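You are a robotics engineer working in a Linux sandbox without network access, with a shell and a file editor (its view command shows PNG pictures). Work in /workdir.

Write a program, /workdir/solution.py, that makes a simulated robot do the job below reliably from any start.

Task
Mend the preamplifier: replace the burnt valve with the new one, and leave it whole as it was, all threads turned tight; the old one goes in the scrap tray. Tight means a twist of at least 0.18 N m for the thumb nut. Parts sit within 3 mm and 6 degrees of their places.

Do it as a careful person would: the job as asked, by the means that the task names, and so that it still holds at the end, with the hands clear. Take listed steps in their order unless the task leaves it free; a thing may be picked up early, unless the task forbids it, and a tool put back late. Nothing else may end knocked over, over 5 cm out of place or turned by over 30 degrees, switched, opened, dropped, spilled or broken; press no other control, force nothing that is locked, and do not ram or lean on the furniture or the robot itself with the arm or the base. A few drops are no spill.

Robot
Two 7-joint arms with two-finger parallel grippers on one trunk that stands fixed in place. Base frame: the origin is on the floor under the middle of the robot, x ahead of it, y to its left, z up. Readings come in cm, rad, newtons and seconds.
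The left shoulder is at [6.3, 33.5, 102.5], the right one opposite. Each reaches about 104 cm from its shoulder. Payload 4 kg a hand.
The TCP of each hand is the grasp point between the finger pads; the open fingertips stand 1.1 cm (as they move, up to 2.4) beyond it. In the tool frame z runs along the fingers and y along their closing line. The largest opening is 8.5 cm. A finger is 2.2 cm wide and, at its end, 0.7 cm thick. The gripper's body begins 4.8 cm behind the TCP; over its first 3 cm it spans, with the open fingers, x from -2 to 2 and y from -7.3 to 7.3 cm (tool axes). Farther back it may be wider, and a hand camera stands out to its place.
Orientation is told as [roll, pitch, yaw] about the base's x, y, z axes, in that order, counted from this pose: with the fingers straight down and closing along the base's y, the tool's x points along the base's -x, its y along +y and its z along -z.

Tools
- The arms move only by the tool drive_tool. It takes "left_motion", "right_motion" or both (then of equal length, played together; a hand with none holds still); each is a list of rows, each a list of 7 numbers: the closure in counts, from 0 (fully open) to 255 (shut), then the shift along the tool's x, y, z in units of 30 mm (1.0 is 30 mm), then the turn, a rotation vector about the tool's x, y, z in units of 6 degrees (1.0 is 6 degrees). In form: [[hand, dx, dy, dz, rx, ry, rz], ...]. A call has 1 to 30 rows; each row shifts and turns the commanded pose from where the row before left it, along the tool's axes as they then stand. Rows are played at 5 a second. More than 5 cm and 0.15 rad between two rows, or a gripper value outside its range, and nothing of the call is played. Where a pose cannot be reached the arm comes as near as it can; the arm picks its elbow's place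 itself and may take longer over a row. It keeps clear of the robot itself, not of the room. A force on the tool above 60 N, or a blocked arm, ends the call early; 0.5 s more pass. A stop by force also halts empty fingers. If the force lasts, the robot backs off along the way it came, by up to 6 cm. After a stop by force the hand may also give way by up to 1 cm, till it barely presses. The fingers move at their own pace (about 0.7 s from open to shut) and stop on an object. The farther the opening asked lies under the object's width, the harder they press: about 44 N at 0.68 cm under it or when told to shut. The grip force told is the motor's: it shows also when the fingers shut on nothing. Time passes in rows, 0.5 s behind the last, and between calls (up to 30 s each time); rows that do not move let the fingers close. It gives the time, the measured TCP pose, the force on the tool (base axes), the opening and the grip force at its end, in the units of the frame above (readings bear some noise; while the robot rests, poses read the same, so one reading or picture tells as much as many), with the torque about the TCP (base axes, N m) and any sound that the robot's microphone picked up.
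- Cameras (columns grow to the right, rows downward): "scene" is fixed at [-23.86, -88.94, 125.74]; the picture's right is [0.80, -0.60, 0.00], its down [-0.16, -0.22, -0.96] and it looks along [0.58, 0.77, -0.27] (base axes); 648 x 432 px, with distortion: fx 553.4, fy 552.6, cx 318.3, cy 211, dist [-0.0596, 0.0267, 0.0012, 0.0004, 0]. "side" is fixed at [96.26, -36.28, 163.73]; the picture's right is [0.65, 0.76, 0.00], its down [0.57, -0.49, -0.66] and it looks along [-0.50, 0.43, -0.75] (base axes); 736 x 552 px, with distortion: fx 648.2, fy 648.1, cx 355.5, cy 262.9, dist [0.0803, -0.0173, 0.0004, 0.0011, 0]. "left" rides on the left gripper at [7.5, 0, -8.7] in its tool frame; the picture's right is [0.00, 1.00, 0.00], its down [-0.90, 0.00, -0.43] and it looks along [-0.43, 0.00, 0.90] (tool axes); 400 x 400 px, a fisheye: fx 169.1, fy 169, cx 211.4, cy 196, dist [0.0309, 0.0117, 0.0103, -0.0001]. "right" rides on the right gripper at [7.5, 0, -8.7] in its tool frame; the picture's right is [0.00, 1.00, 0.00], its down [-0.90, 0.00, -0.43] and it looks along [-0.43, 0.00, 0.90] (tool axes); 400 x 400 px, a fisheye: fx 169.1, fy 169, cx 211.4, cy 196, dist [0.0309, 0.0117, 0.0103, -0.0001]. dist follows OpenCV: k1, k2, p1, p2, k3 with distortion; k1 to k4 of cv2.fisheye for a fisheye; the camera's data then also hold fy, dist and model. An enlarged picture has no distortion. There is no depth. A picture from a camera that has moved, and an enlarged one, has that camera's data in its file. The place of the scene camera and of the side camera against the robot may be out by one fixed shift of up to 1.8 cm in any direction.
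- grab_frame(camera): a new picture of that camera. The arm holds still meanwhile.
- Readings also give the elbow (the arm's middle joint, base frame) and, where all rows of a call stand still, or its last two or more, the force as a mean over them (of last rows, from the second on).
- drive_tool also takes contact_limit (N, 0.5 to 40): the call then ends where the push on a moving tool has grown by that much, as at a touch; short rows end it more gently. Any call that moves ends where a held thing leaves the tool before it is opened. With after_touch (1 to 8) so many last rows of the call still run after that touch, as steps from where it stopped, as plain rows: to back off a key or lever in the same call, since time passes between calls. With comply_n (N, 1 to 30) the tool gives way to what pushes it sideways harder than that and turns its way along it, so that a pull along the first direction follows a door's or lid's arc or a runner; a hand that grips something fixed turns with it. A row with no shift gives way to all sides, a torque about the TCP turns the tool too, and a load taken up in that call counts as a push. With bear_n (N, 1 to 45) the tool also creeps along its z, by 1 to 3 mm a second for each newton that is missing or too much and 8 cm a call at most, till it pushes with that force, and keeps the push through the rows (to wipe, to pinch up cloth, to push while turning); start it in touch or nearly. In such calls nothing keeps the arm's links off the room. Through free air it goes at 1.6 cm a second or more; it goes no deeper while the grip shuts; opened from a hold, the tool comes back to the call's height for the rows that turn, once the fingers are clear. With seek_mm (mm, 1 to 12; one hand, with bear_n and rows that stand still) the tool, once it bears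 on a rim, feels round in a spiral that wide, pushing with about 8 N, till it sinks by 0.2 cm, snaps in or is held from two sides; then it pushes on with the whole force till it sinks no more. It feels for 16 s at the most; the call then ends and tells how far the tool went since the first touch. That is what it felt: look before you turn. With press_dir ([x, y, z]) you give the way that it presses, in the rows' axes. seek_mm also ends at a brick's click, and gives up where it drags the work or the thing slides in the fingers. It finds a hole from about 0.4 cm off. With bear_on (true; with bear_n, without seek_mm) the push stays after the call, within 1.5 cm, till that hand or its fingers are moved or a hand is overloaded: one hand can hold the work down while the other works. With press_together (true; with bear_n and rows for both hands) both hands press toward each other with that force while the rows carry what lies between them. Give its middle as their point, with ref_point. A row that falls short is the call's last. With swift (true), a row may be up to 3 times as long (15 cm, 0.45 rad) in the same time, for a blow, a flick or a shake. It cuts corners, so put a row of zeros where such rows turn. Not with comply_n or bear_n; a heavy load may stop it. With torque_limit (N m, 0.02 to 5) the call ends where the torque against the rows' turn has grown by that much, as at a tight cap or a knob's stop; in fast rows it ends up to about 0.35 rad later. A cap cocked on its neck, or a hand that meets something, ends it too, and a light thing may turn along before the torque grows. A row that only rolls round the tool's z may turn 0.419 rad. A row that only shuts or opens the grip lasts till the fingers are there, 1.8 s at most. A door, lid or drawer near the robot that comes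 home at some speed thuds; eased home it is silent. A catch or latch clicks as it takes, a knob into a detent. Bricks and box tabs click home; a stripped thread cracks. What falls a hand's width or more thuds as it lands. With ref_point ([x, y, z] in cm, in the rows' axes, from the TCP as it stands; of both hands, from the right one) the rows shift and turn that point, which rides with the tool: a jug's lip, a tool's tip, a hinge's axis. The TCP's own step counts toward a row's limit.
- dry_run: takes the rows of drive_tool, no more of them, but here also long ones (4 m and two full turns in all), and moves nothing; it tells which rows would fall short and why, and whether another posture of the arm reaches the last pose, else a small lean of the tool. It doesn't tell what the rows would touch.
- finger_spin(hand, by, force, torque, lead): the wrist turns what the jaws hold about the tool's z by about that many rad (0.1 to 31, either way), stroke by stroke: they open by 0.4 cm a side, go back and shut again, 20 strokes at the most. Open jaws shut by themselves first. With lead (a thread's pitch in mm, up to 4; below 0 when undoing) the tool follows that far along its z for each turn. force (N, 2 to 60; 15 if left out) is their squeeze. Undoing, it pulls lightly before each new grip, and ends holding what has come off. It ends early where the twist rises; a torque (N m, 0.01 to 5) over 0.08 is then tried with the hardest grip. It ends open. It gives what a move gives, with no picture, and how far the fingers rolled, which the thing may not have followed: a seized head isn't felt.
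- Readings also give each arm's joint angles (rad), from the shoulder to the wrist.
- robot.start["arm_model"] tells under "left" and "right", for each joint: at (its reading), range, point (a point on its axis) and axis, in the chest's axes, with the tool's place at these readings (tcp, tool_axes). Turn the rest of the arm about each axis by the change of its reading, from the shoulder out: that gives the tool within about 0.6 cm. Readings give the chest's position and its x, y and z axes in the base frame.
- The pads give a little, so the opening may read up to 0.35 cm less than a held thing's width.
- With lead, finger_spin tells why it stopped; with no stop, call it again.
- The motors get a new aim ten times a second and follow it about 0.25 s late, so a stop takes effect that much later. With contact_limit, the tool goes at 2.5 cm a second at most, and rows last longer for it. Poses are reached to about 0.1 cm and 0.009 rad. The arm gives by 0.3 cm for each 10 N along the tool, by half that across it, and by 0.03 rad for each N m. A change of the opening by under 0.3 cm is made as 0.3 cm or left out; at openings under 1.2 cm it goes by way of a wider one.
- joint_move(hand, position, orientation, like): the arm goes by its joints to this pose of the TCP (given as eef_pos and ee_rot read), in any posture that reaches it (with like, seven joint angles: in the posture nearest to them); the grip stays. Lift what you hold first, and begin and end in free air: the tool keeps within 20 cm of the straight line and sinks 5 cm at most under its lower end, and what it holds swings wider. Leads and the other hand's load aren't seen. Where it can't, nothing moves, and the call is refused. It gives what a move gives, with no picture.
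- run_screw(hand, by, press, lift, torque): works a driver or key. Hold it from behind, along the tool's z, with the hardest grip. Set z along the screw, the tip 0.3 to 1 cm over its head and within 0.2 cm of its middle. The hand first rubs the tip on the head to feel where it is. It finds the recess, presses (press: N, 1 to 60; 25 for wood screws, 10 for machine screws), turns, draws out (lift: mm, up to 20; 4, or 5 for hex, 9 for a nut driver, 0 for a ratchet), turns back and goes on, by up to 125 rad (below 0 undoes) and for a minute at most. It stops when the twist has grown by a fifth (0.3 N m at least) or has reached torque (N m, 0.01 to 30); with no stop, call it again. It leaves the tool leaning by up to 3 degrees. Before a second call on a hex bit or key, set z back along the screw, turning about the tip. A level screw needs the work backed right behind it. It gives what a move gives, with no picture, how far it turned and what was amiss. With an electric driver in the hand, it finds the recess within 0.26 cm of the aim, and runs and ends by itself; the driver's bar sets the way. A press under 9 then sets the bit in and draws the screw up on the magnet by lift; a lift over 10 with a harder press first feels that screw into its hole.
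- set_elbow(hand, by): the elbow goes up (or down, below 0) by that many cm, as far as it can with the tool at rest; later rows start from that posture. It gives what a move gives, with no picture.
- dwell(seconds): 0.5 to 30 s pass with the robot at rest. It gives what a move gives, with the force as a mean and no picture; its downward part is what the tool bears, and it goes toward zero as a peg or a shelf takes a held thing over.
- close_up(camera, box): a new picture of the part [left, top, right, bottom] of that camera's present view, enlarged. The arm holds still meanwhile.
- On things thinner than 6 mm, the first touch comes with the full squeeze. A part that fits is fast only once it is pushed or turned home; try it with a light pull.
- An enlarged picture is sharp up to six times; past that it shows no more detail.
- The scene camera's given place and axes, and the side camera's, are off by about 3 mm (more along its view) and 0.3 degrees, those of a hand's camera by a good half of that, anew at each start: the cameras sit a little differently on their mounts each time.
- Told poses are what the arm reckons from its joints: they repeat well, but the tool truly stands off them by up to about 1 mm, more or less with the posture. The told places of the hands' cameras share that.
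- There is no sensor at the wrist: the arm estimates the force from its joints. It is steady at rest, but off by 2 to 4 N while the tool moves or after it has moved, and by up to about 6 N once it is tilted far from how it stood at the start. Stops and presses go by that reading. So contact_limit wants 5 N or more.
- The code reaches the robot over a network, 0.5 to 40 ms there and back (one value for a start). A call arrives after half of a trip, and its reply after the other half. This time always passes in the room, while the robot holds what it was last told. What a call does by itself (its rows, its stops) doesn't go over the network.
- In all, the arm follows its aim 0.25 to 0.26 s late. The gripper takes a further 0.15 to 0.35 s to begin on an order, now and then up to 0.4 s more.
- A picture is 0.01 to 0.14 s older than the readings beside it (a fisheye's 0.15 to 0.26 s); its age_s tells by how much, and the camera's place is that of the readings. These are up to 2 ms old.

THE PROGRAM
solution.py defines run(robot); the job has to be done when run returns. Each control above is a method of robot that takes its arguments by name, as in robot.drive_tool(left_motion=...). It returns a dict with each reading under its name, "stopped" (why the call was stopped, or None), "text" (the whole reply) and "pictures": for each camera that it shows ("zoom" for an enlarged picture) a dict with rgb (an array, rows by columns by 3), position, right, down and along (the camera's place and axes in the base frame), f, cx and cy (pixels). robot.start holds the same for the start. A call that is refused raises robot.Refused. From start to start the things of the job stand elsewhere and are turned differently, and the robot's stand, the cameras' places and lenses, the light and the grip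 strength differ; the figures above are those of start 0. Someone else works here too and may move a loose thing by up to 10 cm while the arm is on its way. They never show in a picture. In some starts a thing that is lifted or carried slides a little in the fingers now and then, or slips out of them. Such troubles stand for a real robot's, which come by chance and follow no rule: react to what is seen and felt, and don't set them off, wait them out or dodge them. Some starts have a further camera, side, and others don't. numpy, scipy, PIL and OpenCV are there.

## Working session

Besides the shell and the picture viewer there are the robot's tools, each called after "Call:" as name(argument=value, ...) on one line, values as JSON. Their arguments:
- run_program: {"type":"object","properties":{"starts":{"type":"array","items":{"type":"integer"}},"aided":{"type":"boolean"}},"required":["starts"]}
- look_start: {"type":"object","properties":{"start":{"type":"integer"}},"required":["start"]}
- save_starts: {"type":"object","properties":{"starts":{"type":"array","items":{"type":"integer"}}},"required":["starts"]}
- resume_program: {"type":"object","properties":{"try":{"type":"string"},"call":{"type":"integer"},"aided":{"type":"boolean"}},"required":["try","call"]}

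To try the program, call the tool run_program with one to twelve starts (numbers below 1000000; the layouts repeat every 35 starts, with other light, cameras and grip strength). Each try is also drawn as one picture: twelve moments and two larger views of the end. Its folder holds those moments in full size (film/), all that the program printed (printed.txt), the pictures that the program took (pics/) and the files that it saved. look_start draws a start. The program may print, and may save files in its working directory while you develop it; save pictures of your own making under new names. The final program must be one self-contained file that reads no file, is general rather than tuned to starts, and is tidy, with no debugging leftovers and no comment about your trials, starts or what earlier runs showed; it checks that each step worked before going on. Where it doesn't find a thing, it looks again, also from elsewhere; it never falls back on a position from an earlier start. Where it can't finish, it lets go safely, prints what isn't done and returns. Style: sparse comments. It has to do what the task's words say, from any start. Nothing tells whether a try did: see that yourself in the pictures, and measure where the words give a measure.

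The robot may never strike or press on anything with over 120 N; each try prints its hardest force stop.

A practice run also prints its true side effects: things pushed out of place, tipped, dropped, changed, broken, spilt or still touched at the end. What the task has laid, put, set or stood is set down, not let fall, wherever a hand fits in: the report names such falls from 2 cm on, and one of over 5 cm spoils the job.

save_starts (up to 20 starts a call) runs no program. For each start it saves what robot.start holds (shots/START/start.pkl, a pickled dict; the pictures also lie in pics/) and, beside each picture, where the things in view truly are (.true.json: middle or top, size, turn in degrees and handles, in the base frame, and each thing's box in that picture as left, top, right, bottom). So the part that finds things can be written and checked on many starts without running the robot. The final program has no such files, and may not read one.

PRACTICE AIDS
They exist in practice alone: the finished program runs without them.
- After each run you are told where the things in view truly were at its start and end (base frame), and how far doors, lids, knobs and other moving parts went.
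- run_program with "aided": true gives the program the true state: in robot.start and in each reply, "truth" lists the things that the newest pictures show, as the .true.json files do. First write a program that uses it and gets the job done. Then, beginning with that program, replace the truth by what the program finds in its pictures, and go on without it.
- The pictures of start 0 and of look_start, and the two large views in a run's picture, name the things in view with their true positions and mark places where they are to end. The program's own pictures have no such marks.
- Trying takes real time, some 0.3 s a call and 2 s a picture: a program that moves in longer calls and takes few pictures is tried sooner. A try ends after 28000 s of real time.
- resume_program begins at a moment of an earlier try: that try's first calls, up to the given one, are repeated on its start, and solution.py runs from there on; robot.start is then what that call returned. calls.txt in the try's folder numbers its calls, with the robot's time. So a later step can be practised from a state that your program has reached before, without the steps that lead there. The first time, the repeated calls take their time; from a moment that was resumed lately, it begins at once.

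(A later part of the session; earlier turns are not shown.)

```bash
cd /workdir && ls && wc -l src/*.py && cat build.sh && cat src/60_job.py
```

```text
__pycache__
build.sh
dev
dev_list.py
dev_mont.py
exp.sh
pics
runs
shots
solution.py
src
src_v1
src_v2
src_v3
src_v4
start0
v
   96 src/10_base.py
   86 src/20_view.py
  122 src/30_shapes.py
  115 src/35_fit.py
  180 src/40_arm.py
   26 src/45_board.py
  479 src/50_bench.py
  416 src/60_job.py
 1520 total
#!/bin/bash
# build.sh            -> dev build;  build.sh final -> clean build;  build.sh RUN CALL -> dev build that replays a log
cd /workdir
if [ "$1" = final ]; then cat src/*.py > solution.py
else cat src/*.py dev/hook.py > solution.py
  [ -n "$2" ] && sed -i "s#^_REPLAY = None#_REPLAY = ('/workdir/runs/$1/log.pkl', $2)#" solution.py
  [ -n "$LIMIT" ] && sed -i "s#^_LIMIT = 9e99#_LIMIT = $(( $(date +%s) + 60 * $LIMIT ))#" solution.py
  [ -n "$FAULTS" ] && sed -i "s#^_FAULTS = {}#_FAULTS = $FAULTS#" solution.py
fi
python -m py_compile solution.py && wc -l solution.py


class Job(Bench):
    def nut_grips(self, nut, T):
        """Grips on the head of a nut at T, however it lies, with the fingertips down to the ground."""
        axis, head = T[:3, 2], apply(T, (0, 0, -0.55))
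        height = head[2] - apply(T, nut.corners)[:, 2].min()
        heading = yaw_of(self.amp) if abs(axis[2]) > 0.9 else np.arctan2(axis[1], axis[0])
        ways = [(0, height), (0, 0.4), (0.4, 0.6), (-0.4, 0.6), (0.7, 0.15), (-0.7, 0.15), (0.87, 0.15)]
        for angle, (lean, depth) in itertools.product(HEADINGS, ways[:1] if nut.seated else ways):
            aside = lean and max(1.1 * abs(np.sin(lean)) + depth * np.cos(lean) + 0.12 - height, 0) / np.sin(lean)
            tool = hand(0, lean) @ shift(aside, 0, depth - finger_length(2.5))
            frame = pose(head) @ yawed(heading + angle)
            doubt = abs(lean) or 0.3 * (depth < height)
            if axis[2] > 0.9:
                yield frame @ shift(z=0.55), shift(z=-0.55) @ tool, 15 * doubt
            elif axis[2] > -0.9:
                yield T, inv(T) @ frame @ tool, doubt + 15 * (abs(np.sin(angle)) > 0.1)
            else:
                for flip in (pitched(np.pi), pitched(np.pi) @ yawed(np.pi)):
                    yield frame @ flip @ shift(z=0.55), inv(flip @ shift(z=0.55)) @ tool, doubt

    def can_be_raised(self, nut, T, obstacles):
        """Whether a hand can take a nut that lies at T, leaning the way that is needed to turn it further up."""
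        return any(self.cost(arm, nut, start, grip, obstacles) < np.inf
                   for start, grip, extra in self.nut_grips(nut, T) for arm in self.arms
                   if arm.calibrated and extra < 2 and np.arccos(-grip[2, 2]) < 0.78 * np.arccos(T[2, 2]))

    def grips(self, part):
        """Ways to hold a part: its pose, the tool's pose in its frame, and a cost."""
        if part in self.nuts:
            yield from self.nut_grips(part, part.pose)
        elif part is self.bar:
            top = shift(0, 0.9, -0.4) @ rolled(-np.pi / 2) if part.lying else np.eye(4)
            offsets, rolls = (0, 3, -3, 6.5, -6.5, 8.5, -8.5), (0, 0.1, -0.1, 0.3, -0.3, 0.45, -0.45)
            for x, roll, lean, angle in itertools.product(offsets, rolls, LEANS, (0, np.pi)):
                rise = part.rise + 1.1 * abs(np.sin(lean)) - 2.3 * (1 - np.cos(lean))
                grip = top @ rolled(roll) @ shift(x, 0, rise) @ hand(angle, lean)
                yield part.pose, grip, 15 * abs(lean) + 30 * abs(roll) + 2 * abs(x)
        elif part.lying:
            for angle, lean in itertools.product((0, np.pi), (0, 0.4, -0.4, 0.7, -0.7, 0.85, -0.85)):
                tool = pose(apply(part.pose, (0, 0, -2.6)) + 1.1 * UP) @ hand(yaw_of(part.pose) + angle, lean)
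                yield part.pose, inv(part.pose) @ tool, abs(lean)
        elif part.round:
            for lean, angle in itertools.product(LEANS, HEADINGS):
                start = pose(part.pose[:3, 3]) @ yawed(yaw_of(self.amp) + angle)
                yield start, shift(z=part.rise) @ hand(0, lean), 15 * abs(lean)
        else:
            for lean, angle in itertools.product(LEANS, (0, np.pi)):
                yield part.pose, shift(z=part.rise) @ hand(angle, lean), 15 * abs(lean)

    def cost(self, arm, part, T, grip, obstacles):
        tool = T @ grip
        strain = arm.strain(tool)
        if strain == np.inf:
            return strain
        points = apply(lifted(tool, 0.3 * part.thin * (1 + part.cramped)), hand_points(part.opening))
        hand_height, part_height = ((p[:, 2] - self.floor(p)).min() for p in (points, apply(T, part.corners)))
        room = self.clearance(points, obstacles)
        if room < 0.1 or hand_height < min(part_height, 0):
            return np.inf
        return strain + arm.strain(self.raised(tool, part, grip)) + 3 * max(1.2 - room, 0)

    def best_place(self, arm, part, start, grip, places):
        obstacles = self.obstacles(part)
        best = np.inf, None
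        for T, cost in sorted(places(start), key=lambda place: place[1]):
            if cost < best[0]:
                best = min(best, (cost + self.cost(arm, part, T, grip, obstacles), T), key=lambda option: option[0])
        return best

    def best_grip(self, part, places, obstacles):
        options, best = [], (np.inf,)
        for start, grip, extra in self.grips(part):
            extra += 12 * sum(all(np.less(gap(start @ grip, T), (2, 0.45))) for T in part.failed_grips)
            options += [(extra + (arm is not self.arm) + self.cost(arm, part, start, grip, obstacles), arm, start, grip)
                        for arm in self.arms if arm.calibrated]
        for cost, arm, start, grip in sorted(options, key=lambda option: option[0]):
            if cost < best[0]:
                cost += self.best_place(arm, part, start, inv(part.clamped(inv(grip))), places)[0]
                best = min(best, (cost, arm, start, grip), key=lambda option: option[0])
        return best[1:]

    def plan(self, part, places):
        """The arm and the grip that serve best both where the part is and where it is to go.

        If there is no room, the fingers open less, and at last they may feel their way in behind the board."""
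        for part.cramped, behind in ((False, 0), (True, 0), (True, 3), (True, 7), (True, 20)):
            if best := self.best_grip(part, places, self.obstacles(part, behind)):
                return best
        self.missing = part
        raise Trouble(f'no hand can get at the {part.name}')

    def parking(self, part):
        """Free places on the mat. A thin part that cannot be righted at one go is laid down there part of the way."""
        obstacles, found = self.obstacles(part), []
        tilts = part.tilts if part.thin and part.lying else (0,)
        for rank, spot in enumerate(part.spots):
            T = self.board @ shift(*spot)
            if self.clearance(plane(T, *(np.linspace(-s / 2, s / 2, 15) for s in part.size[:2])), obstacles) > 0.5:
                for angle, tilt in itertools.product(HEADINGS if part.round else (0,), tilts):
                    place = part.resting(T[:3, 3], yaw_of(T) + angle, tilt)
                    dead_end = part.round and tilt > 0 and not self.can_be_raised(part, place, obstacles)
                    found.append((place, 2 * rank + 30 * tilt * part.round + 20 * dead_end))
        return lambda start: found

    def homing(self, part):
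        def places(start):
            home = self.amp @ part.home
            if part in self.nuts:
                return [(home @ yawed(angle), 0) for angle in HEADINGS]
            if part.round:
                return [(pose(home[:3, 3]) @ yawed(yaw_of(start) + angle), 6 * (angle > 0)) for angle in HEADINGS]
            return [(home, 0)]
        return places

    def scrapping(self, start):
        """Poses of a valve that lies on the tray's floor, or leans far over with its pins on it."""
        floor = self.tray.pose @ shift(z=-2.6)
        feet = (3.9, 1.5, np.pi / 2), (3.3, 0.6, 0.87), (3.3, 0.55, 0.75), (3.3, 0.45, 0.6), (3.3, 0.35, 0.45)
        return [(floor @ yawed(angle) @ shift(x, 0, z) @ pitched(-lean) @ shift(z=7.8),
                 20 * max(0.87 - lean, 0) + 2 * abs(np.sin(angle)))
                for x, z, lean in feet for angle in np.add.outer((0, np.pi), (0, 0.3, -0.3, 0.6, -0.6)).flat]

    def reach_for(self, part, places, lift=0.0):
        """Put open fingers round a part, looking at it on the way and feeling for the ground beside a thin one."""
        for _ in range(5):
            arm, part.pose, grip = self.plan(part, places)
            if self.locate(arm, part, grip):
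                T = lifted(part.pose @ grip, lift)
                arm.go(at_height(T, arm.pose))
                part.failed_grips += [T] * (not part.seated)
                if part.thin and not part.seated:
                    arm.ease(lifted(T, 0.7))
                    if arm.feel(lifted(T, -0.5)):
                        T = lifted(at_height(T, arm.pose), 0.3)
                    arm.go(T)
                else:
                    arm.ease(T)
                arm.settle(T)
                return arm
        raise Trouble(f'the {part.name} is not where it was')

    @staticmethod
    def grasp(arm, part):
        arm.jaws(0)
        if not (1.0 if part.round and part.lying else part.girth - 0.45) < arm.width < part.girth + 0.3:
            raise Trouble(f'the fingers missed the {part.name}')
        part.in_hand = part.clamped(inv(arm.pose) @ part.pose)
        arm.load, part.seated, part.failed_grips = part, False, []

    def take(self, part, places):
        if not (self.arm and self.arm.load):
            self.grasp(self.reach_for(part, places), part)
            self.arm.go(lifted(self.arm.pose, 3.0), step=0.4)
        self.rise()

    def bring(self, part, places):
        """Carry the load over the best of its places, and give that place."""
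        arm = self.arm
        cost, goal = self.best_place(arm, part, arm.pose @ part.in_hand, inv(part.in_hand), places)
        if cost == np.inf:
            raise Trouble(f'there is no place for the {part.name}')
        self.travel(arm, self.raised(goal @ inv(part.in_hand)))
        self.sight_load()
        return goal

    def height_over(self, goal):
        return (self.arm.pose @ self.arm.load.in_hand - goal)[2, 3]

    def hover(self, goal, height):
        """Hold the load exactly that high over its goal."""
        arm = self.arm
        self.travel(arm, lifted(goal @ inv(arm.load.in_hand), height))
        self.sight_load()
        T = lifted(goal @ inv(arm.load.in_hand), height)
        arm.go(T)
        arm.settle(T)

    def touch_down(self, goal, leeway):
        """Lower the load till it bears; tells whether it came within `leeway` of its goal."""
        for _ in range(2):
            self.arm.feel(lifted(self.arm.pose, -0.7 - self.height_over(goal)))
            if self.height_over(goal) > leeway:
                self.sight_load()
            if self.height_over(goal) <= leeway:
                return True
        return False

    def let_go(self):
        arm, part = self.arm, self.arm.load
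        part.pose, arm.load = arm.pose @ part.in_hand, None
        arm.jaws(part.opening)

    def set_down(self, part, places):
        goal, turned_over = self.bring(part, places), part.lying
        self.hover(goal, 1.5)
        if not self.touch_down(goal, 0.5):
            part.spots = part.spots[1:] + part.spots[:1]
            raise Trouble(f'something lies under the {part.name}')
        self.let_go()
        part.pose = goal
        if part is self.bar and part.lying:
            self.arm.jaws(6.5)
        self.rise()
        if turned_over or self.sight(part) is None:
            self.hunt(part)

    def insert(self, part, goal, entry, leeway):
        """Lower the load into its place from `entry` above it, and feel for the hole if it meets a rim."""
        for _ in range(2):
            self.hover(goal, entry)
            if self.touch_down(goal, leeway):
                return
            self.arm.press(8, seek_mm=4)
            if self.touch_down(goal, leeway):
                return
            self.arm.go(lifted(self.arm.pose, entry - self.height_over(goal)))
        raise Trouble(f'the {part.name} does not go into its place')

    def look_past_load(self, goal, aside):
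        """Look at the amplifier with the load held beside its place, or else on the other side of it."""
        for way in (1, -1.3):
            self.camera_over(self.arm, goal @ inv(self.arm.load.in_hand), goal[:3, 3] + way * aside)
            if self.sight_amplifier():
                return
        raise Trouble('the amplifier is not in sight')

    def sits_well(self, part):
        part.seated, part.pose = True, self.amp @ part.home
        arm, part.pose, grip = self.plan(part, self.homing(part))
        found = self.locate(arm, part, grip)
        x, y, z = (part.pose - self.amp @ part.home)[:3, 3]
        return found and max(np.hypot(x, y), z) < 0.35

    def undone(self, nut):
        """How far a nut has come up its thread."""
        return nut.pose[2, 3] - self.amp[2, 3] - NUT_TOP

    def spin(self, nut, way, **options):
        """One bout of strokes on a nut that is on its stud; gives why it stopped and how far the fingers rolled."""
        if way > 0:
            arm = self.reach_for(nut, self.homing(nut), 0.4)
        else:
            arm = self.reach_for(nut, self.parking(nut), max(0.4 - self.undone(nut), 0))
        if not nut.seated:
            raise Trouble(f'the {nut.name} is off its stud')
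        reply = arm.call('finger_spin', hand=arm.side, by=31 * way, lead=way * 10 * PITCH, **options)
        height, angle = self.undone(nut), reply.get('fingers rolled', 0)
        nut.pose = lifted(nut.pose, np.clip(height - PITCH * angle / (2 * np.pi), 0, THREAD) - height)
        return reply['stopped'] or '', angle

    def unscrew(self, nut):
        """Undo a nut till a light pull takes it off. Once it is loose, a rising twist hints at the thread's end."""
        stopped = ''
        for _ in range(10):
            loose = self.undone(nut) > 0.05 and not stopped
            stopped, _ = self.spin(nut, -1, force=25, **({'torque': 0.07} if loose else {}))
            if stopped or self.undone(nut) > THREAD - 0.1:
                on_stud, nut.pose = nut.pose, lifted(nut.pose, 0.45 * ('come off' in stopped))
                self.grasp(self.arm, nut)
                if not self.arm.feel(lifted(self.arm.pose, 1.2), 0.1, 8.0):
                    return
                self.arm.load, nut.seated, nut.pose = None, True, on_stud
            self.arm.jaws(nut.opening)
        raise Trouble(f'the {nut.name} does not come off')

    def put_aside(self, part):
        if part in self.nuts and part.seated:
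            self.unscrew(part)
        for _ in range(6):
            self.take(part, self.parking(part))
            self.set_down(part, self.parking(part))
            if not part.lying:
                return
        raise Trouble(f'the {part.name} does not stand upright')

    def scrap_valve(self):
        valve = self.burnt
        if valve.seated or self.arm.load or not self.tray_is_filled():
            self.take(valve, self.scrapping)
            arm = self.arm
            self.sight_tray(arm.pose)
            goal, tray = self.bring(valve, self.scrapping), self.tray.pose
            self.hover(goal, 3.5)
            if self.sight(self.tray, need=0.35) is None or gap(tray, self.tray.pose)[0] > 0.6:
                raise Trouble('the tray is not where it was')
            if not self.touch_down(goal, 0.8):
                raise Trouble('the burnt valve does not reach the floor of the tray')
            self.let_go()
            arm.go(arm.pose @ shift(z=-4), step=1.0)
            valve.pose = self.tray.pose @ shift(3.9, 0, -1.1) @ pitched(np.pi / 2)
            if not self.tray_is_filled():
                raise Trouble('the burnt valve is not in the tray')

    def plug_valve(self):
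        valve, places = self.new, self.homing(self.new)
        self.take(valve, places)
        arm = self.arm
        goal = self.bring(valve, places)
        self.look_past_load(goal, 1.5 * goal[:3, 0])
        socket = self.sight_target(socket_outline, self.amp @ valve.home @ shift(z=SOCKET_TOP - VALVE_TOP))
        goal = pose(socket[:3, 3] + UP * (VALVE_TOP - SOCKET_TOP), goal[:3, :3])
        self.insert(valve, goal, 2.0, 0.75)
        if 'snap' not in str(arm.press(28).get('heard')) and not arm.feel(lifted(arm.pose, 1.5), limit=8.0):
            raise Trouble('the new valve is not fast in its socket')
        self.let_go()
        if not self.sits_well(valve):
            raise Trouble('the new valve does not sit in its socket')

    def refit(self, part):
        if part.lying or self.arm.load:
            self.put_aside(part)
        places = self.homing(part)
        self.take(part, places)
        self.look_past_load(self.amp @ part.home, (7 if part is self.bar else -9) * self.amp[:3, 1])
        left, right = (self.sight_target(stud_outline, self.stud(nut))[:3, 3] for nut in self.nuts)
        self.place_amplifier(shift(*(left + right)[:2] / 2, self.amp[2, 3]) @ yawed(np.arctan2(*(right - left)[1::-1])))
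        self.insert(part, self.bring(part, places), STUD_TOP - part.home[2, 3] + 1.4, 0.4)
        self.let_go()
        if not self.sits_well(part):
            raise Trouble(f'the {part.name} does not sit in its place')

    def start_nut(self, nut):
        if nut.lying or self.arm.load:
            self.put_aside(nut)
        places = self.homing(nut)
        self.take(nut, places)
        goal = self.bring(nut, places)
        self.look_past_load(goal, 1.5 * goal[:3, 0])
        stud = self.sight_target(stud_outline, self.stud(nut))
        goal = pose(stud[:3, 3] + UP * (NUT_TOP + THREAD - STUD_TOP), goal[:3, :3])
        self.insert(nut, goal, 1.6, 0.4)
        self.let_go()
        nut.seated, nut.pose = True, goal

    def fasten(self, nut):
        """Screw a nut down till bout after bout ends at the torque, and it is seen to sit on the cage."""
        if not nut.seated:
            self.start_nut(nut)
        stops = 0
        for _ in range(12):
            stopped, angle = self.spin(nut, 1, force=20, torque=TIGHT)
            stops = stops + 1 if 'twist' in stopped or 'too hard' in stopped else 0
            self.arm.jaws(nut.opening)
            if stops >= (2 if angle < 1 else 3) and self.sits_well(nut):
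                return
        self.unscrew(nut)
        raise Trouble(f'the {nut.name} does not screw down')

    def recover(self):
        """Take stock after a trouble: open empty fingers, rise, and find a load that fell."""
        arm = self.arm
        if not arm:
            return
        arm.call('dwell', seconds=1.0)
        if arm.lost_load:
            part = self.missing = arm.load
            self.let_go()
            spot, home = self.grounded(part.pose[:3, 3], self.obstacles(part)), self.amp @ part.home
            part.seated = part.round and np.hypot(*(spot - home[:3, 3])[:2]) < 1.5
            part.pose = home if part.seated else part.resting(spot, yaw_of(part.pose))
        elif not arm.load:
            arm.jaws(min(max(arm.width + 1, 4.6), FULL_OPENING))
        self.rise()
        if self.missing and not (self.missing is self.burnt and self.tray_is_filled()):
            self.hunt(self.missing)
            if gap(self.missing.pose, self.tray.pose)[0] < 11:
                self.sight_tray(self.arm.pose)
        self.missing = None

    def persist(self, step, *arguments):
        for attempt in range(8):
            try:
                if attempt:
                    self.recover()
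                step(*arguments)
                return True
            except Trouble as trouble:
                print(f'Trouble: {trouble}.')
        return False

    def stand_down(self):
        """Put down what is still held, on the mat, and take the hands away."""
        self.missing = None
        if self.arm and self.arm.load:
            arm, part = self.arm, self.arm.load
            start = arm.pose @ part.in_hand
            spot = self.board @ shift(*(part.spots[0] if part.spots else (17.5, 6.4)), part.size[2])
            self.travel(arm, self.raised(pose(spot[:3, 3], start[:3, :3]) @ inv(part.in_hand)))
            self.touch_down(spot, 0.5)
            self.let_go()
        self.retire()

    def steps(self):
        yield 'find the amplifier', self.survey
        for part in (*self.nuts, self.cage, self.bar):
            yield f'take off the {part.name}', self.put_aside, part
        yield 'find the burnt valve', self.find_burnt_valve
        yield 'put the burnt valve in the tray', self.scrap_valve
        yield 'plug in the new valve', self.plug_valve
        for part in (self.bar, self.cage):
            yield f'put back the {part.name}', self.refit, part
        for nut in self.nuts:
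            yield f'screw on the {nut.name}', self.fasten, nut


def run(robot):
    job = Job(robot)
    steps = list(job.steps())
    while steps and job.persist(*steps[0][1:]):
        print(f'Done: {steps.pop(0)[0]}.')
    if steps:
        print('Not done:', '; '.join(step[0] for step in steps))
    if not job.persist(job.stand_down):
        print('Not done: take the hands away.')
```

```bash
cd /workdir && cat src/50_bench.py
```

```text
class Part:
    """A loose part. `rise` is the TCP's height over its top in the grip, `home` its place in the amplifier,
    `spots` are places for it on the mat, and `tilts` the angles at which it can come to rest."""
    tipped = staticmethod(pitched)

    def __init__(self, name, outline, size, rise=0.0, home=None, spots=(), tilts=(0,)):
        self.name, self.outline, self.size, self.rise = name, outline, size, rise
        self.home, self.spots, self.tilts = home, spots, tilts
        self.round, self.thin = size[0] == size[1], size[2] < 2
        self.corners = block((-size[0] / 2, size[0] / 2), (-size[1] / 2, size[1] / 2), (-size[2], 0))
        self.seated, self.pose, self.in_hand = home is not None, None, None
        self.cramped, self.failed_grips = False, []

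    @property
    def lying(self):
        return self.pose[2, 2] < 0.9

    @property
    def girth(self):
        return self.size[1]

    @property
    def opening(self):
        return min(self.girth + (0.9 if self.cramped else 1.8 if self.girth < 5 else 3), FULL_OPENING)

    def resting(self, point, heading, tilt=0.0):
        T = yawed(heading) @ self.tipped(tilt)
        corners = apply(T, self.corners)
        return pose(point - (*corners.mean(0)[:2], corners[:, 2].min())) @ T

    def clamped(self, in_hand):
        """How the part sits in the hand once the pads have squared and centred it."""
        if not self.round:
            face = in_hand[:3, abs(in_hand[1, :3]).argmax()]
            in_hand = pose(R=turn(np.cross(face, (0, np.sign(face[1]), 0)))) @ in_hand
        return shift(y=-apply(in_hand, (0, 0, -self.size[2] / 2))[1]) @ in_hand

    def sightings(self, view, T, reach, spin, count=4):
        """Where a picture shows the part near T and at T's height: poses, shares and lines of sight."""
        frame = level(T)
        outline, span = moved(self.outline, inv(frame) @ T), np.array([reach, reach, 0, 0, 0, spin])
        for found, share in matches(view, outline, frame, span, span + (0, 0, 0.4, 0, 0, 0), count):
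            ray = (found[:3, 3] - view.eye) / (found[2, 3] - view.eye[2])
            yield shift(*ray * (T - found)[2, 3]) @ found @ inv(frame) @ T, share, ray


class Nut(Part):
    def __init__(self, side, x, spots):
        super().__init__(f'{side} nut', nut_outline, (2.6, 2.6, 1.6), 0.7, shift(x, 0, NUT_TOP), spots,
                         (0, 0.75, np.pi / 2, np.pi))
        self.corners = np.vstack([block((-r, r), (-r, r), [z]) for r, z in ((1.25, 0), (1.25, -1.1), (0.68, -1.6))])

    @staticmethod
    def freed(view, T, reach):
        """A fit that may also tilt the nut."""
        slack = np.array([0.5, 0.5, 0.8, 0.2, 0.2, 0.2])
        found, share = refine([view], moved(nut_outline, pose(R=T[:3, :3])), pose(T[:3, 3]), slack, reach, np.zeros(6))
        return found @ pose(R=T[:3, :3]), share

    def pose_at(self, view, spot):
        """How a nut lies at a spot, if there is one: at one of its tilts, or else caught on something."""
        def support(fit):
            return fit[1] * np.sqrt(len(nut_outline(apply(inv(fit[0]), view.eye))))

        def summit(T):
            return 0.8 * (T[2, 2] - 1) * UP

        def brassy(T):
            rgb, _ = view.colours(plane(pose(apply(T, -0.55 * UP)), *[np.linspace(-0.8, 0.8, 15)] * 2))
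            return np.percentile((rgb[..., 1] + 20) / (rgb[..., 2] + 20), 75) > 1.28

        fits = [next(self.sightings(view, self.resting(spot, 0, tilt), 2.0, np.pi * (0 < tilt < np.pi), 8))[:2]
                for tilt in self.tilts]
        T, share = max(fits, key=support)
        if share > 0.82:
            return T
        attitudes = [yawed(heading) @ pitched(tilt) for tilt in np.linspace(0, np.pi, 8)
                     for heading in np.linspace(0, 2 * np.pi, int(1 + 12 * np.sin(tilt)), endpoint=False)]
        for T, _ in strongest(fits, 2):
            fits += [self.freed(view, pose(apply(T, summit(T))) @ R @ pose(-summit(R)), 12.0) for R in attitudes]
        fits = [self.freed(view, T, 6.0) for T, _ in strongest(fits, 12)]
        return max((fit for fit in fits if fit[1] > 0.8 and brassy(fit[0])), key=support, default=[None])[0]


class Bar(Part):
    """The clamp bar counts as lying when it stands on its long edge. Let go at one of its tilts, it falls flat."""
    tipped = staticmethod(rolled)

    def __init__(self):
        super().__init__('clamp bar', bar_outline, (19, 3.4, 0.8), 1.35, shift(z=BAR_TOP),
                         ((-24, 5.8), (-24, 7.6), (-24, 9.2), (-24, -5)), (np.pi / 2 - 0.4, np.pi / 2 + 0.4))

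    @property
    def lying(self):
        return self.pose[2, 1] > abs(self.pose[2, 2])

    @property
    def girth(self):
        return self.size[2 if self.lying else 1]

    def fit(self, views, guesses):
        """The bar's pose in several pictures, and its share, from guesses at its axis.

        Lying flat or on edge is likelier than any other roll."""
        def best(axis, rolls, shifts, loose):
            slack = np.array([2, 1, 1, loose, 0.1, 0.1])
            return max((refine(views, bar_outline, axis @ rolled(roll) @ shift(x, 0, 0.4), slack, 6.0, np.zeros(6))
                        for roll in np.radians(rolls) for x in shifts), key=lambda fit: fit[1])

        found = []
        rough = [best(axis, (0, 45, 90, 135), shifts, 0.3) for axis, shifts in guesses]
        for T, _ in strongest(rough, 5):
            x, y, z = T[:3, 0]
            axis = pose(apply(T, -0.4 * UP)) @ yawed(np.arctan2(y, x)) @ pitched(-np.arcsin(z))
            for rolls, loose, doubt in (((0, 90), 0.01, 0), (range(20, 180, 20), 0.15, 0.02)):
                T, share = best(axis, rolls, [0], loose)
                found.append((self.likeliest(T), share - doubt))
        return strongest(found, 1)[0]

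    def likeliest(self, T):
        """Of the four poses that look like T, the one that faces up and runs the way the bar did."""
        flips = np.eye(4), rolled(np.pi), pitched(np.pi), yawed(np.pi)
        alike = [T @ shift(z=-0.4) @ flip @ shift(z=0.4) for flip in flips]
        return max(alike, key=lambda T: T[2, 1] + T[2, 2] + T[:3, 0] @ self.pose[:3, 0])


class Bench:
    """What stands where, and the looking that keeps this up to date."""

    def __init__(self, robot):
        readings = dict(robot.start)
        self.arms = [Arm(robot, readings, side) for side in ('left', 'right')]
        self.arm = self.amp = self.board = self.burnt = self.missing = None
        self.turns, self.searched = itertools.cycle((-1.0, 1.0, 0.0)), []
        left, right = ((-19.5, 1.2), (-28.5, 1.2)), ((17, -4.5), (25, 7.5), (31, 7.5))
        self.nuts = [Nut('left', -STUD_X, left + right), Nut('right', STUD_X, right + left)]
        self.cage = Part('cage', cage_outline, (21, 5.6, 8.95), -0.35, shift(z=CAGE_TOP), ((-24, -4.8), (-24, 7)))
        self.bar = Bar()
        *self.valves, self.new = [Part('valve', valve_outline, (2.8, 2.8, 7.8), -1.6, home, tilts=(0, np.pi / 2))
                                  for home in [shift(x, 0, VALVE_TOP) for x in SOCKET_X] + [None]]
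        self.new.name = 'new valve'
        self.tray = Part('tray', tray_outline, (11.5, 8.5, 3.0))
        self.parts = [*self.nuts, self.cage, self.bar, *self.valves, self.new, self.tray]

    def place_amplifier(self, T):
        self.amp = T
        for part in self.parts:
            if part.seated:
                part.pose = T @ part.home

    def stud(self, nut):
        return self.amp @ shift(nut.home[0, 3], 0, STUD_TOP)

    def amplifier_outline(self):
        boxes = [((-10.3, 5, 4), (-2.2, 9.4, 9.2)), ((1.6, 5.5, 4), (4.4, 8.3, 9)), ((6.1, 5.5, 4), (8.9, 8.3, 9)),
                 ((-8.8, -1.5, 4), (8.8, 1.5, VALVE_TOP))]
        pieces = [moved(nut_outline, nut.home) if nut.seated else moved(stud_outline, inv(self.amp) @ self.stud(nut))
                  for nut in self.nuts]
        covers = [part for part in (self.cage, self.bar) if part.seated][:1]
        boxes += [apply(cover.home, cover.corners)[[0, -1]] + ((-0.2,), (0.2,)) for cover in covers]
        pieces += [moved(part.outline, part.home) for part in covers or (*self.valves, self.new) if part.seated]
        return joined(behind(chassis_outline, boxes), *pieces)

    def obstacles(self, but, behind=0):
        """Upright boxes, each as the pose of its top and its half sizes; beside the board, room is left for others."""
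        boxes = [(self.amp @ shift(x, y, z), half) for x, y, z, *half in (
            (0, 2.5, DECK_TOP, 12, 7.5), (5.25, -5.6, 3, 3.2, 0.7), (-6.25, 7.2, 9.3, 4.1, 2.2),
            (5.25, 6.9, 9, 3.7, 1.5), (-STUD_X, 0, STUD_TOP, 0.6, 0.6), (STUD_X, 0, STUD_TOP, 0.6, 0.6))]
        boxes += [(self.board @ shift(x, y, z), half) for x, y, z, *half in (
            (17.5, 6.4, 1.4, 2, 2), (0, 33.5 + behind, 7, 80, 20), (-59, 12, 30, 20, 20))]
        boxes += [(self.tray.pose @ shift(s * x, s * y), half)
                  for x, y, *half in ((5.6, 0, 0.15, 4.25), (0, 4.1, 5.75, 0.15)) for s in (-1, 1)]
        for part in self.parts:
            if part not in (but, self.tray):
                corners = apply(inv(level(part.pose)) @ part.pose, part.corners)
                low, high = corners.min(0), corners.max(0)
                boxes.append((level(part.pose) @ shift(*(low + high)[:2] / 2, high[2]), (high - low)[:2] / 2))
        return np.array([inv(T) for T, _ in boxes]), np.array([(*half, 0) for _, half in boxes])

    @staticmethod
    def beyond(points, obstacles):
        """How far each point lies outside each box, along the box's axes."""
        frames, halves = obstacles
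        local = points.reshape(-1, 3) @ frames[:, :3, :3].transpose(0, 2, 1) + frames[:, None, :3, 3]
        local[..., :2] = abs(local[..., :2])
        return local - halves[:, None]

    def clearance(self, points, obstacles):
        return self.beyond(points, obstacles).max(2).min()

    def floor(self, points):
        """Height of the board, or of the table beside it, under the points."""
        outside = abs(apply(inv(self.board @ shift(y=BOARD_Y)), points)[..., :2]) > (34, 10)
        return self.amp[2, 3] - 0.9 * outside.any(-1)

    def grounded(self, points, obstacles):
        """The points, moved up or down onto whatever is there."""
        beyond = self.beyond(points * (1, 1, 0), obstacles)
        tops = np.where(beyond[..., :2].max(2) < 0, -beyond[..., 2], self.floor(points).ravel()).max(0)
        return points * (1, 1, 0) + tops.reshape(*points.shape[:-1], 1) * UP

    def raised(self, T, part=None, grip=None):
        """T, lifted till the hand and its load pass over everything on the board."""
        points = hand_points(3.0)
        part = part or (self.arm and self.arm.load)
        if part:
            points = np.vstack([points, apply(part.in_hand if grip is None else inv(grip), part.corners)])
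        tops = [apply(cover.pose, cover.corners)[:, 2].max() for cover in (self.cage, self.bar) if cover is not part]
        return lifted(T, max(0, max(self.amp[2, 3] + NUT_TOP, *tops) + 1.6 - apply(T, points)[:, 2].min()))

    def rise(self):
        self.arm.go(self.raised(self.arm.pose))

    def overhead(self, T):
        return self.arm.within_reach(lifted(T, self.amp[2, 3] + 37 - T[2, 3]))

    @staticmethod
    def rest_pose(arm):
        place = arm.shoulder + (44, 6 * np.sign(arm.shoulder[1]), 13)
        return pose(place) @ hand(-np.sign(arm.shoulder[1]))

    def retire(self):
        if self.arm:
            self.rise()
            self.arm.go(self.overhead(self.arm.pose), leeway=4)
            self.arm.swing(self.rest_pose(self.arm))
            self.arm = None

    def travel(self, arm, T):
        """Take a hand to T by way of the free air over the board."""
        if arm is not self.arm:
            self.retire()
            self.arm = arm
            arm.go(self.overhead(T), leeway=4)
        if np.hypot(*(T - arm.pose)[:2, 3]) > 1.5 or gap(T, arm.pose)[1] > 0.12:
            self.rise()
            arm.go(self.raised(T))
        (arm.go if self.raised(T)[2, 3] < T[2, 3] + 0.5 else arm.ease)(T)

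    def nearest_arm(self, point):
        return min(self.arms, key=lambda arm: (not arm.calibrated, np.linalg.norm(point - arm.shoulder)))

    @staticmethod
    def viewpoint(arm, point, height, turned=0.0, lean=0.0):
        return arm.within_reach(pose(point + UP * height) @ hand(arm.outward(point) + turned, lean))

    def camera_over(self, arm, T, point):
        """Take a hand, turned like T, to where its camera is over a point, but not past the board's left end."""
        T = self.raised(T)
        T = shift(*(point - (T @ arm.mount)[:3, 3])[:2]) @ T
        T = shift(*self.amp[:3, 0] * max(0, -30 - (inv(self.amp) @ T)[0, 3])) @ T
        self.travel(arm, arm.within_reach(T, 72))

    def find_amplifier(self):
        """Find the board in whole pictures, then the amplifier from near by."""
        views = [arm.look() for arm in self.arms] + [self.arms[0].look('scene')]
        for arm in self.arms:
            arm.swing(self.rest_pose(arm))
        self.arm = None
        for guess in board_guesses(views):
            self.place_amplifier(guess)
            arm = self.nearest_arm(guess[:3, 3])
            self.travel(arm, self.viewpoint(arm, guess[:3, 3], 29, np.sign(-arm.shoulder[1])))
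            if self.fit_amplifier((3, 3, 2, 0, 0, 0.1)):
                return
        raise Trouble('the amplifier was not found')

    def fit_amplifier(self, span):
        outline = self.amplifier_outline()
        T, share = matches(self.arm.close_up(outline, self.amp, span[0]), outline, self.amp, span)[0]
        if share > 0.55:
            self.place_amplifier(T)
        return share > 0.55

    def sight_amplifier(self):
        return self.fit_amplifier((1, 1, 0.01, 0, 0, 0.03)) or self.fit_amplifier((11, 11, 0.01, 0, 0, 0.5))

    def calibrate(self, arm):
        """Work out how the hand's camera sits on its mount, from the nuts as seen from several sides."""
        seen = []
        for turned, lean, height in ((-2.1, 0, 22), (-0.7, 0.35, 22), (0, 0, 27), (0.7, -0.35, 22), (2.1, 0, 22)):
            self.travel(arm, self.viewpoint(arm, self.amp[:3, 3], height, turned, lean))
            for k, nut in enumerate(self.nuts):
                view = arm.close_up(nut_outline, nut.pose)
                T, share, _ = next(nut.sightings(view, nut.pose, 0.9, 0))
                if share > 0.5:
                    seen.append((view.picture, k, view.project(T[:3, 3])))

        def misses(x):
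            places = x[6:].reshape(2, 3)
            angles = [(View(picture, x[:6]).project(places[k]) - pixel) / picture['f'] for picture, k, pixel in seen]
            way = places[1] - places[0]
            return np.r_[np.ravel(angles) / 0.0015, x[:3] / 0.15, x[3:6] / 0.0025,
                         (np.linalg.norm(way) - 2 * STUD_X) / 0.02, way[2] / 0.02]

        guess = np.concatenate([np.zeros(6)] + [nut.pose[:3, 3] for nut in self.nuts])
        fit = least_squares(misses, guess, loss='soft_l1', x_scale='jac')
        left, right = fit.x[6:].reshape(2, 3)
        if len(seen) < 6 or np.median(abs(fit.fun)) > 1.5:
            raise Trouble('the nuts were not seen well')
        arm.error, arm.calibrated = fit.x[:6], True
        self.place_amplifier(pose((left + right) / 2 - NUT_TOP * UP) @ yawed(np.arctan2(*(right - left)[1::-1])))

    def survey(self):
        if not (self.arm and self.fit_amplifier((3, 3, 2, 0, 0, 0.1))):
            self.find_amplifier()
        middle = self.amp[:3, 3]
        for arm in sorted(self.arms, key=lambda arm: arm is not self.arm):
            if not arm.calibrated and np.hypot(*(middle - arm.shoulder)[:2]) < 84:
                self.calibrate(arm)
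        self.board = self.amp
        self.new.pose, self.tray.pose = self.board @ shift(17.5, 6.4, 7.9), self.board @ shift(27.2, -1.6, 3.0)

    def sight(self, part, reach=1.0, need=0.55):
        """Look for a part near its last place; gives the line of sight if it is there."""
        view = self.arm.close_up(part.outline, part.pose, reach + 0.3)
        spin = 0 if part.round and abs(part.pose[2, 2]) > 0.9 else reach / (2 if part.thin and part.round else 10)
        T, share, ray = next(part.sightings(view, part.pose, reach, spin))
        if share > need:
            part.pose = T
            return ray
        return None

    def locate(self, arm, part, grip):
        """Look at a part from straight above and on the hand's way to it; tells whether it is near its last place."""
        before, sights = part.pose, []
        tool = before @ grip
        self.camera_over(arm, tool if tool[2, 2] < -0.9 else self.viewpoint(arm, before[:3, 3], 5), before[:3, 3])
        arm.jaws(part.opening)
        while (ray := self.sight(part)) is not None:
            if gap(before, part.pose)[0] > 0.9:
                return False
            sights.append((part.pose[:3, 3], ray))
            if len(sights) == 2:
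                (first, steep), (second, slant) = sights
                climb = (first - second) @ (slant - steep) / (np.sum((slant - steep) ** 2) + 0.01)
                part.pose = shift(*climb * slant[:2], climb * (abs(climb) > 0.2)) @ part.pose
                return abs(climb) < 0.7
            self.travel(arm, lifted(part.pose @ grip, max(3.4 - part.rise, 2.5)))
        self.hunt(part)
        return False

    def spots_near(self, nut, middle):
        """Places round a point where something of a nut's size stands out, the likeliest first."""
        x = apply(inv(self.board), middle)[0]
        points = plane(self.board, x + np.arange(-20, 20, 0.25), np.arange(-16, 16, 0.25))
        points = self.grounded(points, self.obstacles(nut))
        rgb, visible = self.arm.look().colours(points + UP)
        score = spottiness(rgb, 9) * visible / (1 + (np.linalg.norm((points - middle)[..., :2], axis=2) / 10) ** 2)
        for other in {*self.nuts, self.new} - {nut}:
            score *= np.linalg.norm((points - other.pose[:3, 3])[..., :2], axis=2) > 2
        peaks = (score == maximum_filter(score, 15)) & (score > 0.05)
        return points[peaks][np.argsort(-score[peaks])]

    def nut_sightings(self, nut, middle):
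        """Poses of a nut near a point, from close looks at whatever stands out there."""
        fresh = [spot for spot in self.spots_near(nut, middle)
                 if all(np.hypot(*(spot - old)[:2]) > 1.5 for old in self.searched)]
        for spot in fresh[:3]:
            self.searched.append(spot)
            self.camera_over(self.arm, self.viewpoint(self.arm, spot, 5), spot)
            T = nut.pose_at(self.arm.close_up(nut_outline, nut.resting(spot, 0), 2.0), spot)
            if T is not None:
                yield T

    def views_round(self, middle):
        """Pictures of a point from three sides."""
        for angle in yaw_of(self.arm.pose) + np.radians((0, 120, 240)):
            T = self.viewpoint(self.arm, middle * (1, 1, 0), self.amp[2, 3] + 25)
            self.camera_over(self.arm, T, middle + 11 * yawed(angle)[:3, 0])
            yield self.arm.look()

    def cage_sightings(self, cage, middle):
        """Poses of the cage near a point, at whatever height and slant it has come to rest."""
        views, guesses = list(self.views_round(middle)), []
        for view, height in itertools.product(views, (0, 3, 6, 9, BAR_TOP)):
            T = cage.resting(middle * (1, 1, 0) + (self.amp[2, 3] + height) * UP, yaw_of(self.board))
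            guesses += cage.sightings(view, T, 13, np.pi / 2)
        slack = np.array([2, 2, 2, 0.3, 0.2, 0.1])
        fits = [refine(views, cage_outline, T @ pitched(tilt), slack, 8.0, np.zeros(6))
                for T, _, _ in strongest(guesses, 30) for tilt in (0, 0.25, -0.25, 0.5, -0.5)]
        fits = [refine(views, cage_outline, T, slack, 5.0, np.zeros(6)) for T, _ in strongest(fits, 5)]
        return [T @ yawed(np.pi * (T[:3, 0] @ self.amp[:3, 0] < 0)) for T, share in strongest(fits, 1) if share > 0.6]

    def bar_sightings(self, bar, middle):
        """Poses of the bar near a point, however it lies."""
        arm, views = self.arm, list(self.views_round(middle))
        xs = apply(inv(self.board), middle)[0] + np.arange(-20, 20, 0.6)
        points = np.vstack([plane(self.board, xs, np.arange(-14, 26, 0.6), z) for z in np.arange(-0.6, 16, 0.6)])
        guesses = [(axis, (-3, -1.5, 0, 1.5, 3)) for axis in orange_lines(views, points, bar.size[0])]
        for view, tilt in itertools.product(views, (0, np.pi / 2)):
            T = bar.resting(middle * (1, 1, 0) + self.amp[2, 3] * UP, yaw_of(self.board), tilt)
            guesses += [(level(T @ shift(z=-0.4)), [0]) for T, _, _ in bar.sightings(view, T, 13, np.pi / 2, 6)]
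        T, share = bar.fit(views, guesses)
        if share > 0.6:
            aside = 6 * T[2, 1] * np.sign(T[:2, 2] @ (arm.shoulder - T[:3, 3])[:2])
            self.camera_over(arm, self.viewpoint(arm, T[:3, 3], 12), T[:3, 3] + aside * T[:3, 2])
            T, share, _ = next(bar.sightings(arm.close_up(bar_outline, T), T, 1.0, 0.1))
            if share > 0.78:
                yield T

    def wide_sightings(self, part, middle):
        """Poses at which a valve's or the tray's outline fits round a point, the best first."""
        view = self.arm.close_up(part.outline, shift(*middle[:2], self.amp[2, 3] + part.size[2]), 13)
        on_deck, found = part.round and np.hypot(*(middle - self.amp[:3, 3])[:2]) < 18, []
        for height, tilt in itertools.product((0, DECK_TOP)[:1 + on_deck], part.tilts):
            T = part.resting(middle * (1, 1, 0) + UP * (self.amp[2, 3] + height), yaw_of(part.pose), tilt)
            for spin in (np.pi * (tilt > 0),) if part.round else (0.2, np.pi / 2):
                found += part.sightings(view, T, 13, spin, 8)
        return [T for T, share, _ in strongest(found, 8) if share > 0.5]

    def hunt(self, part):
        """Search for a part round its last place, from several sides, and then all along the board."""
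        if part.seated:
            self.camera_over(self.arm, self.viewpoint(self.arm, self.amp[:3, 3], 20), self.amp[:3, 3])
            if self.sight_amplifier() and part.round and self.sight(part) is not None:
                return
        last, self.searched = part.pose, []
        ways = {self.cage: self.cage_sightings, self.bar: self.bar_sightings} | dict.fromkeys(self.nuts, self.nut_sightings)
        spots = [last[:3, 3]] * 2 + [apply(self.board, (x, -2, 0)) for x in (-28, -14, 0, 14, 28, 44)]
        for spot, turned in zip(spots, self.turns):
            arm = self.arm if self.arm.load else self.nearest_arm(spot)
            self.camera_over(arm, self.viewpoint(arm, spot * (1, 1, 0), self.amp[2, 3] + 20, turned), spot)
            for T in ways.get(part, self.wide_sightings)(part, spot):
                part.pose = T
                taken = part.round and self.clearance(apply(T, part.corners.mean(0)), self.obstacles(part)) < -0.4
                if not taken and self.sight(part, need=0.65) is not None:
                    part.seated = False
                    return
            part.pose = last
        raise Trouble(f'the {part.name} was not found')

    def sight_load(self):
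        """Measure how the load sits in the fingers, which may have let it slide."""
        arm, part = self.arm, self.arm.load
        outline = moved(part.outline, part.in_hand)
        view = arm.close_up(outline, arm.pose, 0.8, of_load=True)
        T, share = matches(view, outline, arm.pose, (1, 0.15, 1, 0, 0.2, 0), (0.08, 0.12, 0.4, 0.004, 0.08, 0.004))[0]
        if share > 0.45:
            part.in_hand = inv(arm.pose) @ T @ part.in_hand

    def sight_target(self, outline, T):
        """The exact place of a stud or a socket."""
        view = self.arm.close_up(outline, T, 0.5)
        found, share = matches(view, outline, T, (0.2, 0.2, 0, 0, 0, 0), (0.15, 0.15, 0.01, 0, 0, 0))[0]
        return found if share > 0.5 else T

    def find_burnt_valve(self):
        """The burnt valve's top is milky; a sound one's is a mirror and full of contrast."""
        arm = self.nearest_arm(self.amp[:3, 3])
        for turned in (1.0, -1.0, 0.0):
            self.travel(arm, self.viewpoint(arm, self.amp[:3, 3], 21, turned * np.sign(-arm.shoulder[1])))
            if not self.sight_amplifier():
                continue
            view = arm.close_up(lambda eye: rectangle(12, 3, VALVE_TOP), self.amp)
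            contrasts = []
            for valve in self.valves:
                disc = plane(valve.pose, *[np.linspace(-0.7, 0.7, 25)] * 2, -1.2)
                low, high = np.percentile(view.colours(disc)[0].sum(-1) + 10, (15, 85))
                contrasts.append(np.log(high / low))
            first, second, _ = np.argsort(contrasts)
            if contrasts[first] < 0.65 * contrasts[second]:
                self.burnt = self.valves[first]
                self.burnt.name, self.burnt.outline, self.new.home = 'burnt valve', burnt_outline, self.burnt.home
                return
        raise Trouble('no valve looks burnt')

    def sight_tray(self, T):
        self.camera_over(self.arm, T, self.tray.pose[:3, 3])
        if self.sight(self.tray, 2.0) is None:
            self.hunt(self.tray)

    def tray_is_filled(self):
        self.sight_tray(self.viewpoint(self.arm, self.tray.pose[:3, 3], 15))
        view = self.arm.close_up(tray_outline, self.tray.pose)
        rgb, visible = view.colours(plane(self.tray.pose, np.linspace(-4.5, 4.5, 40), np.linspace(-3, 3, 30), -1.5))
        return redness(rgb)[visible].mean() < 0.85
```

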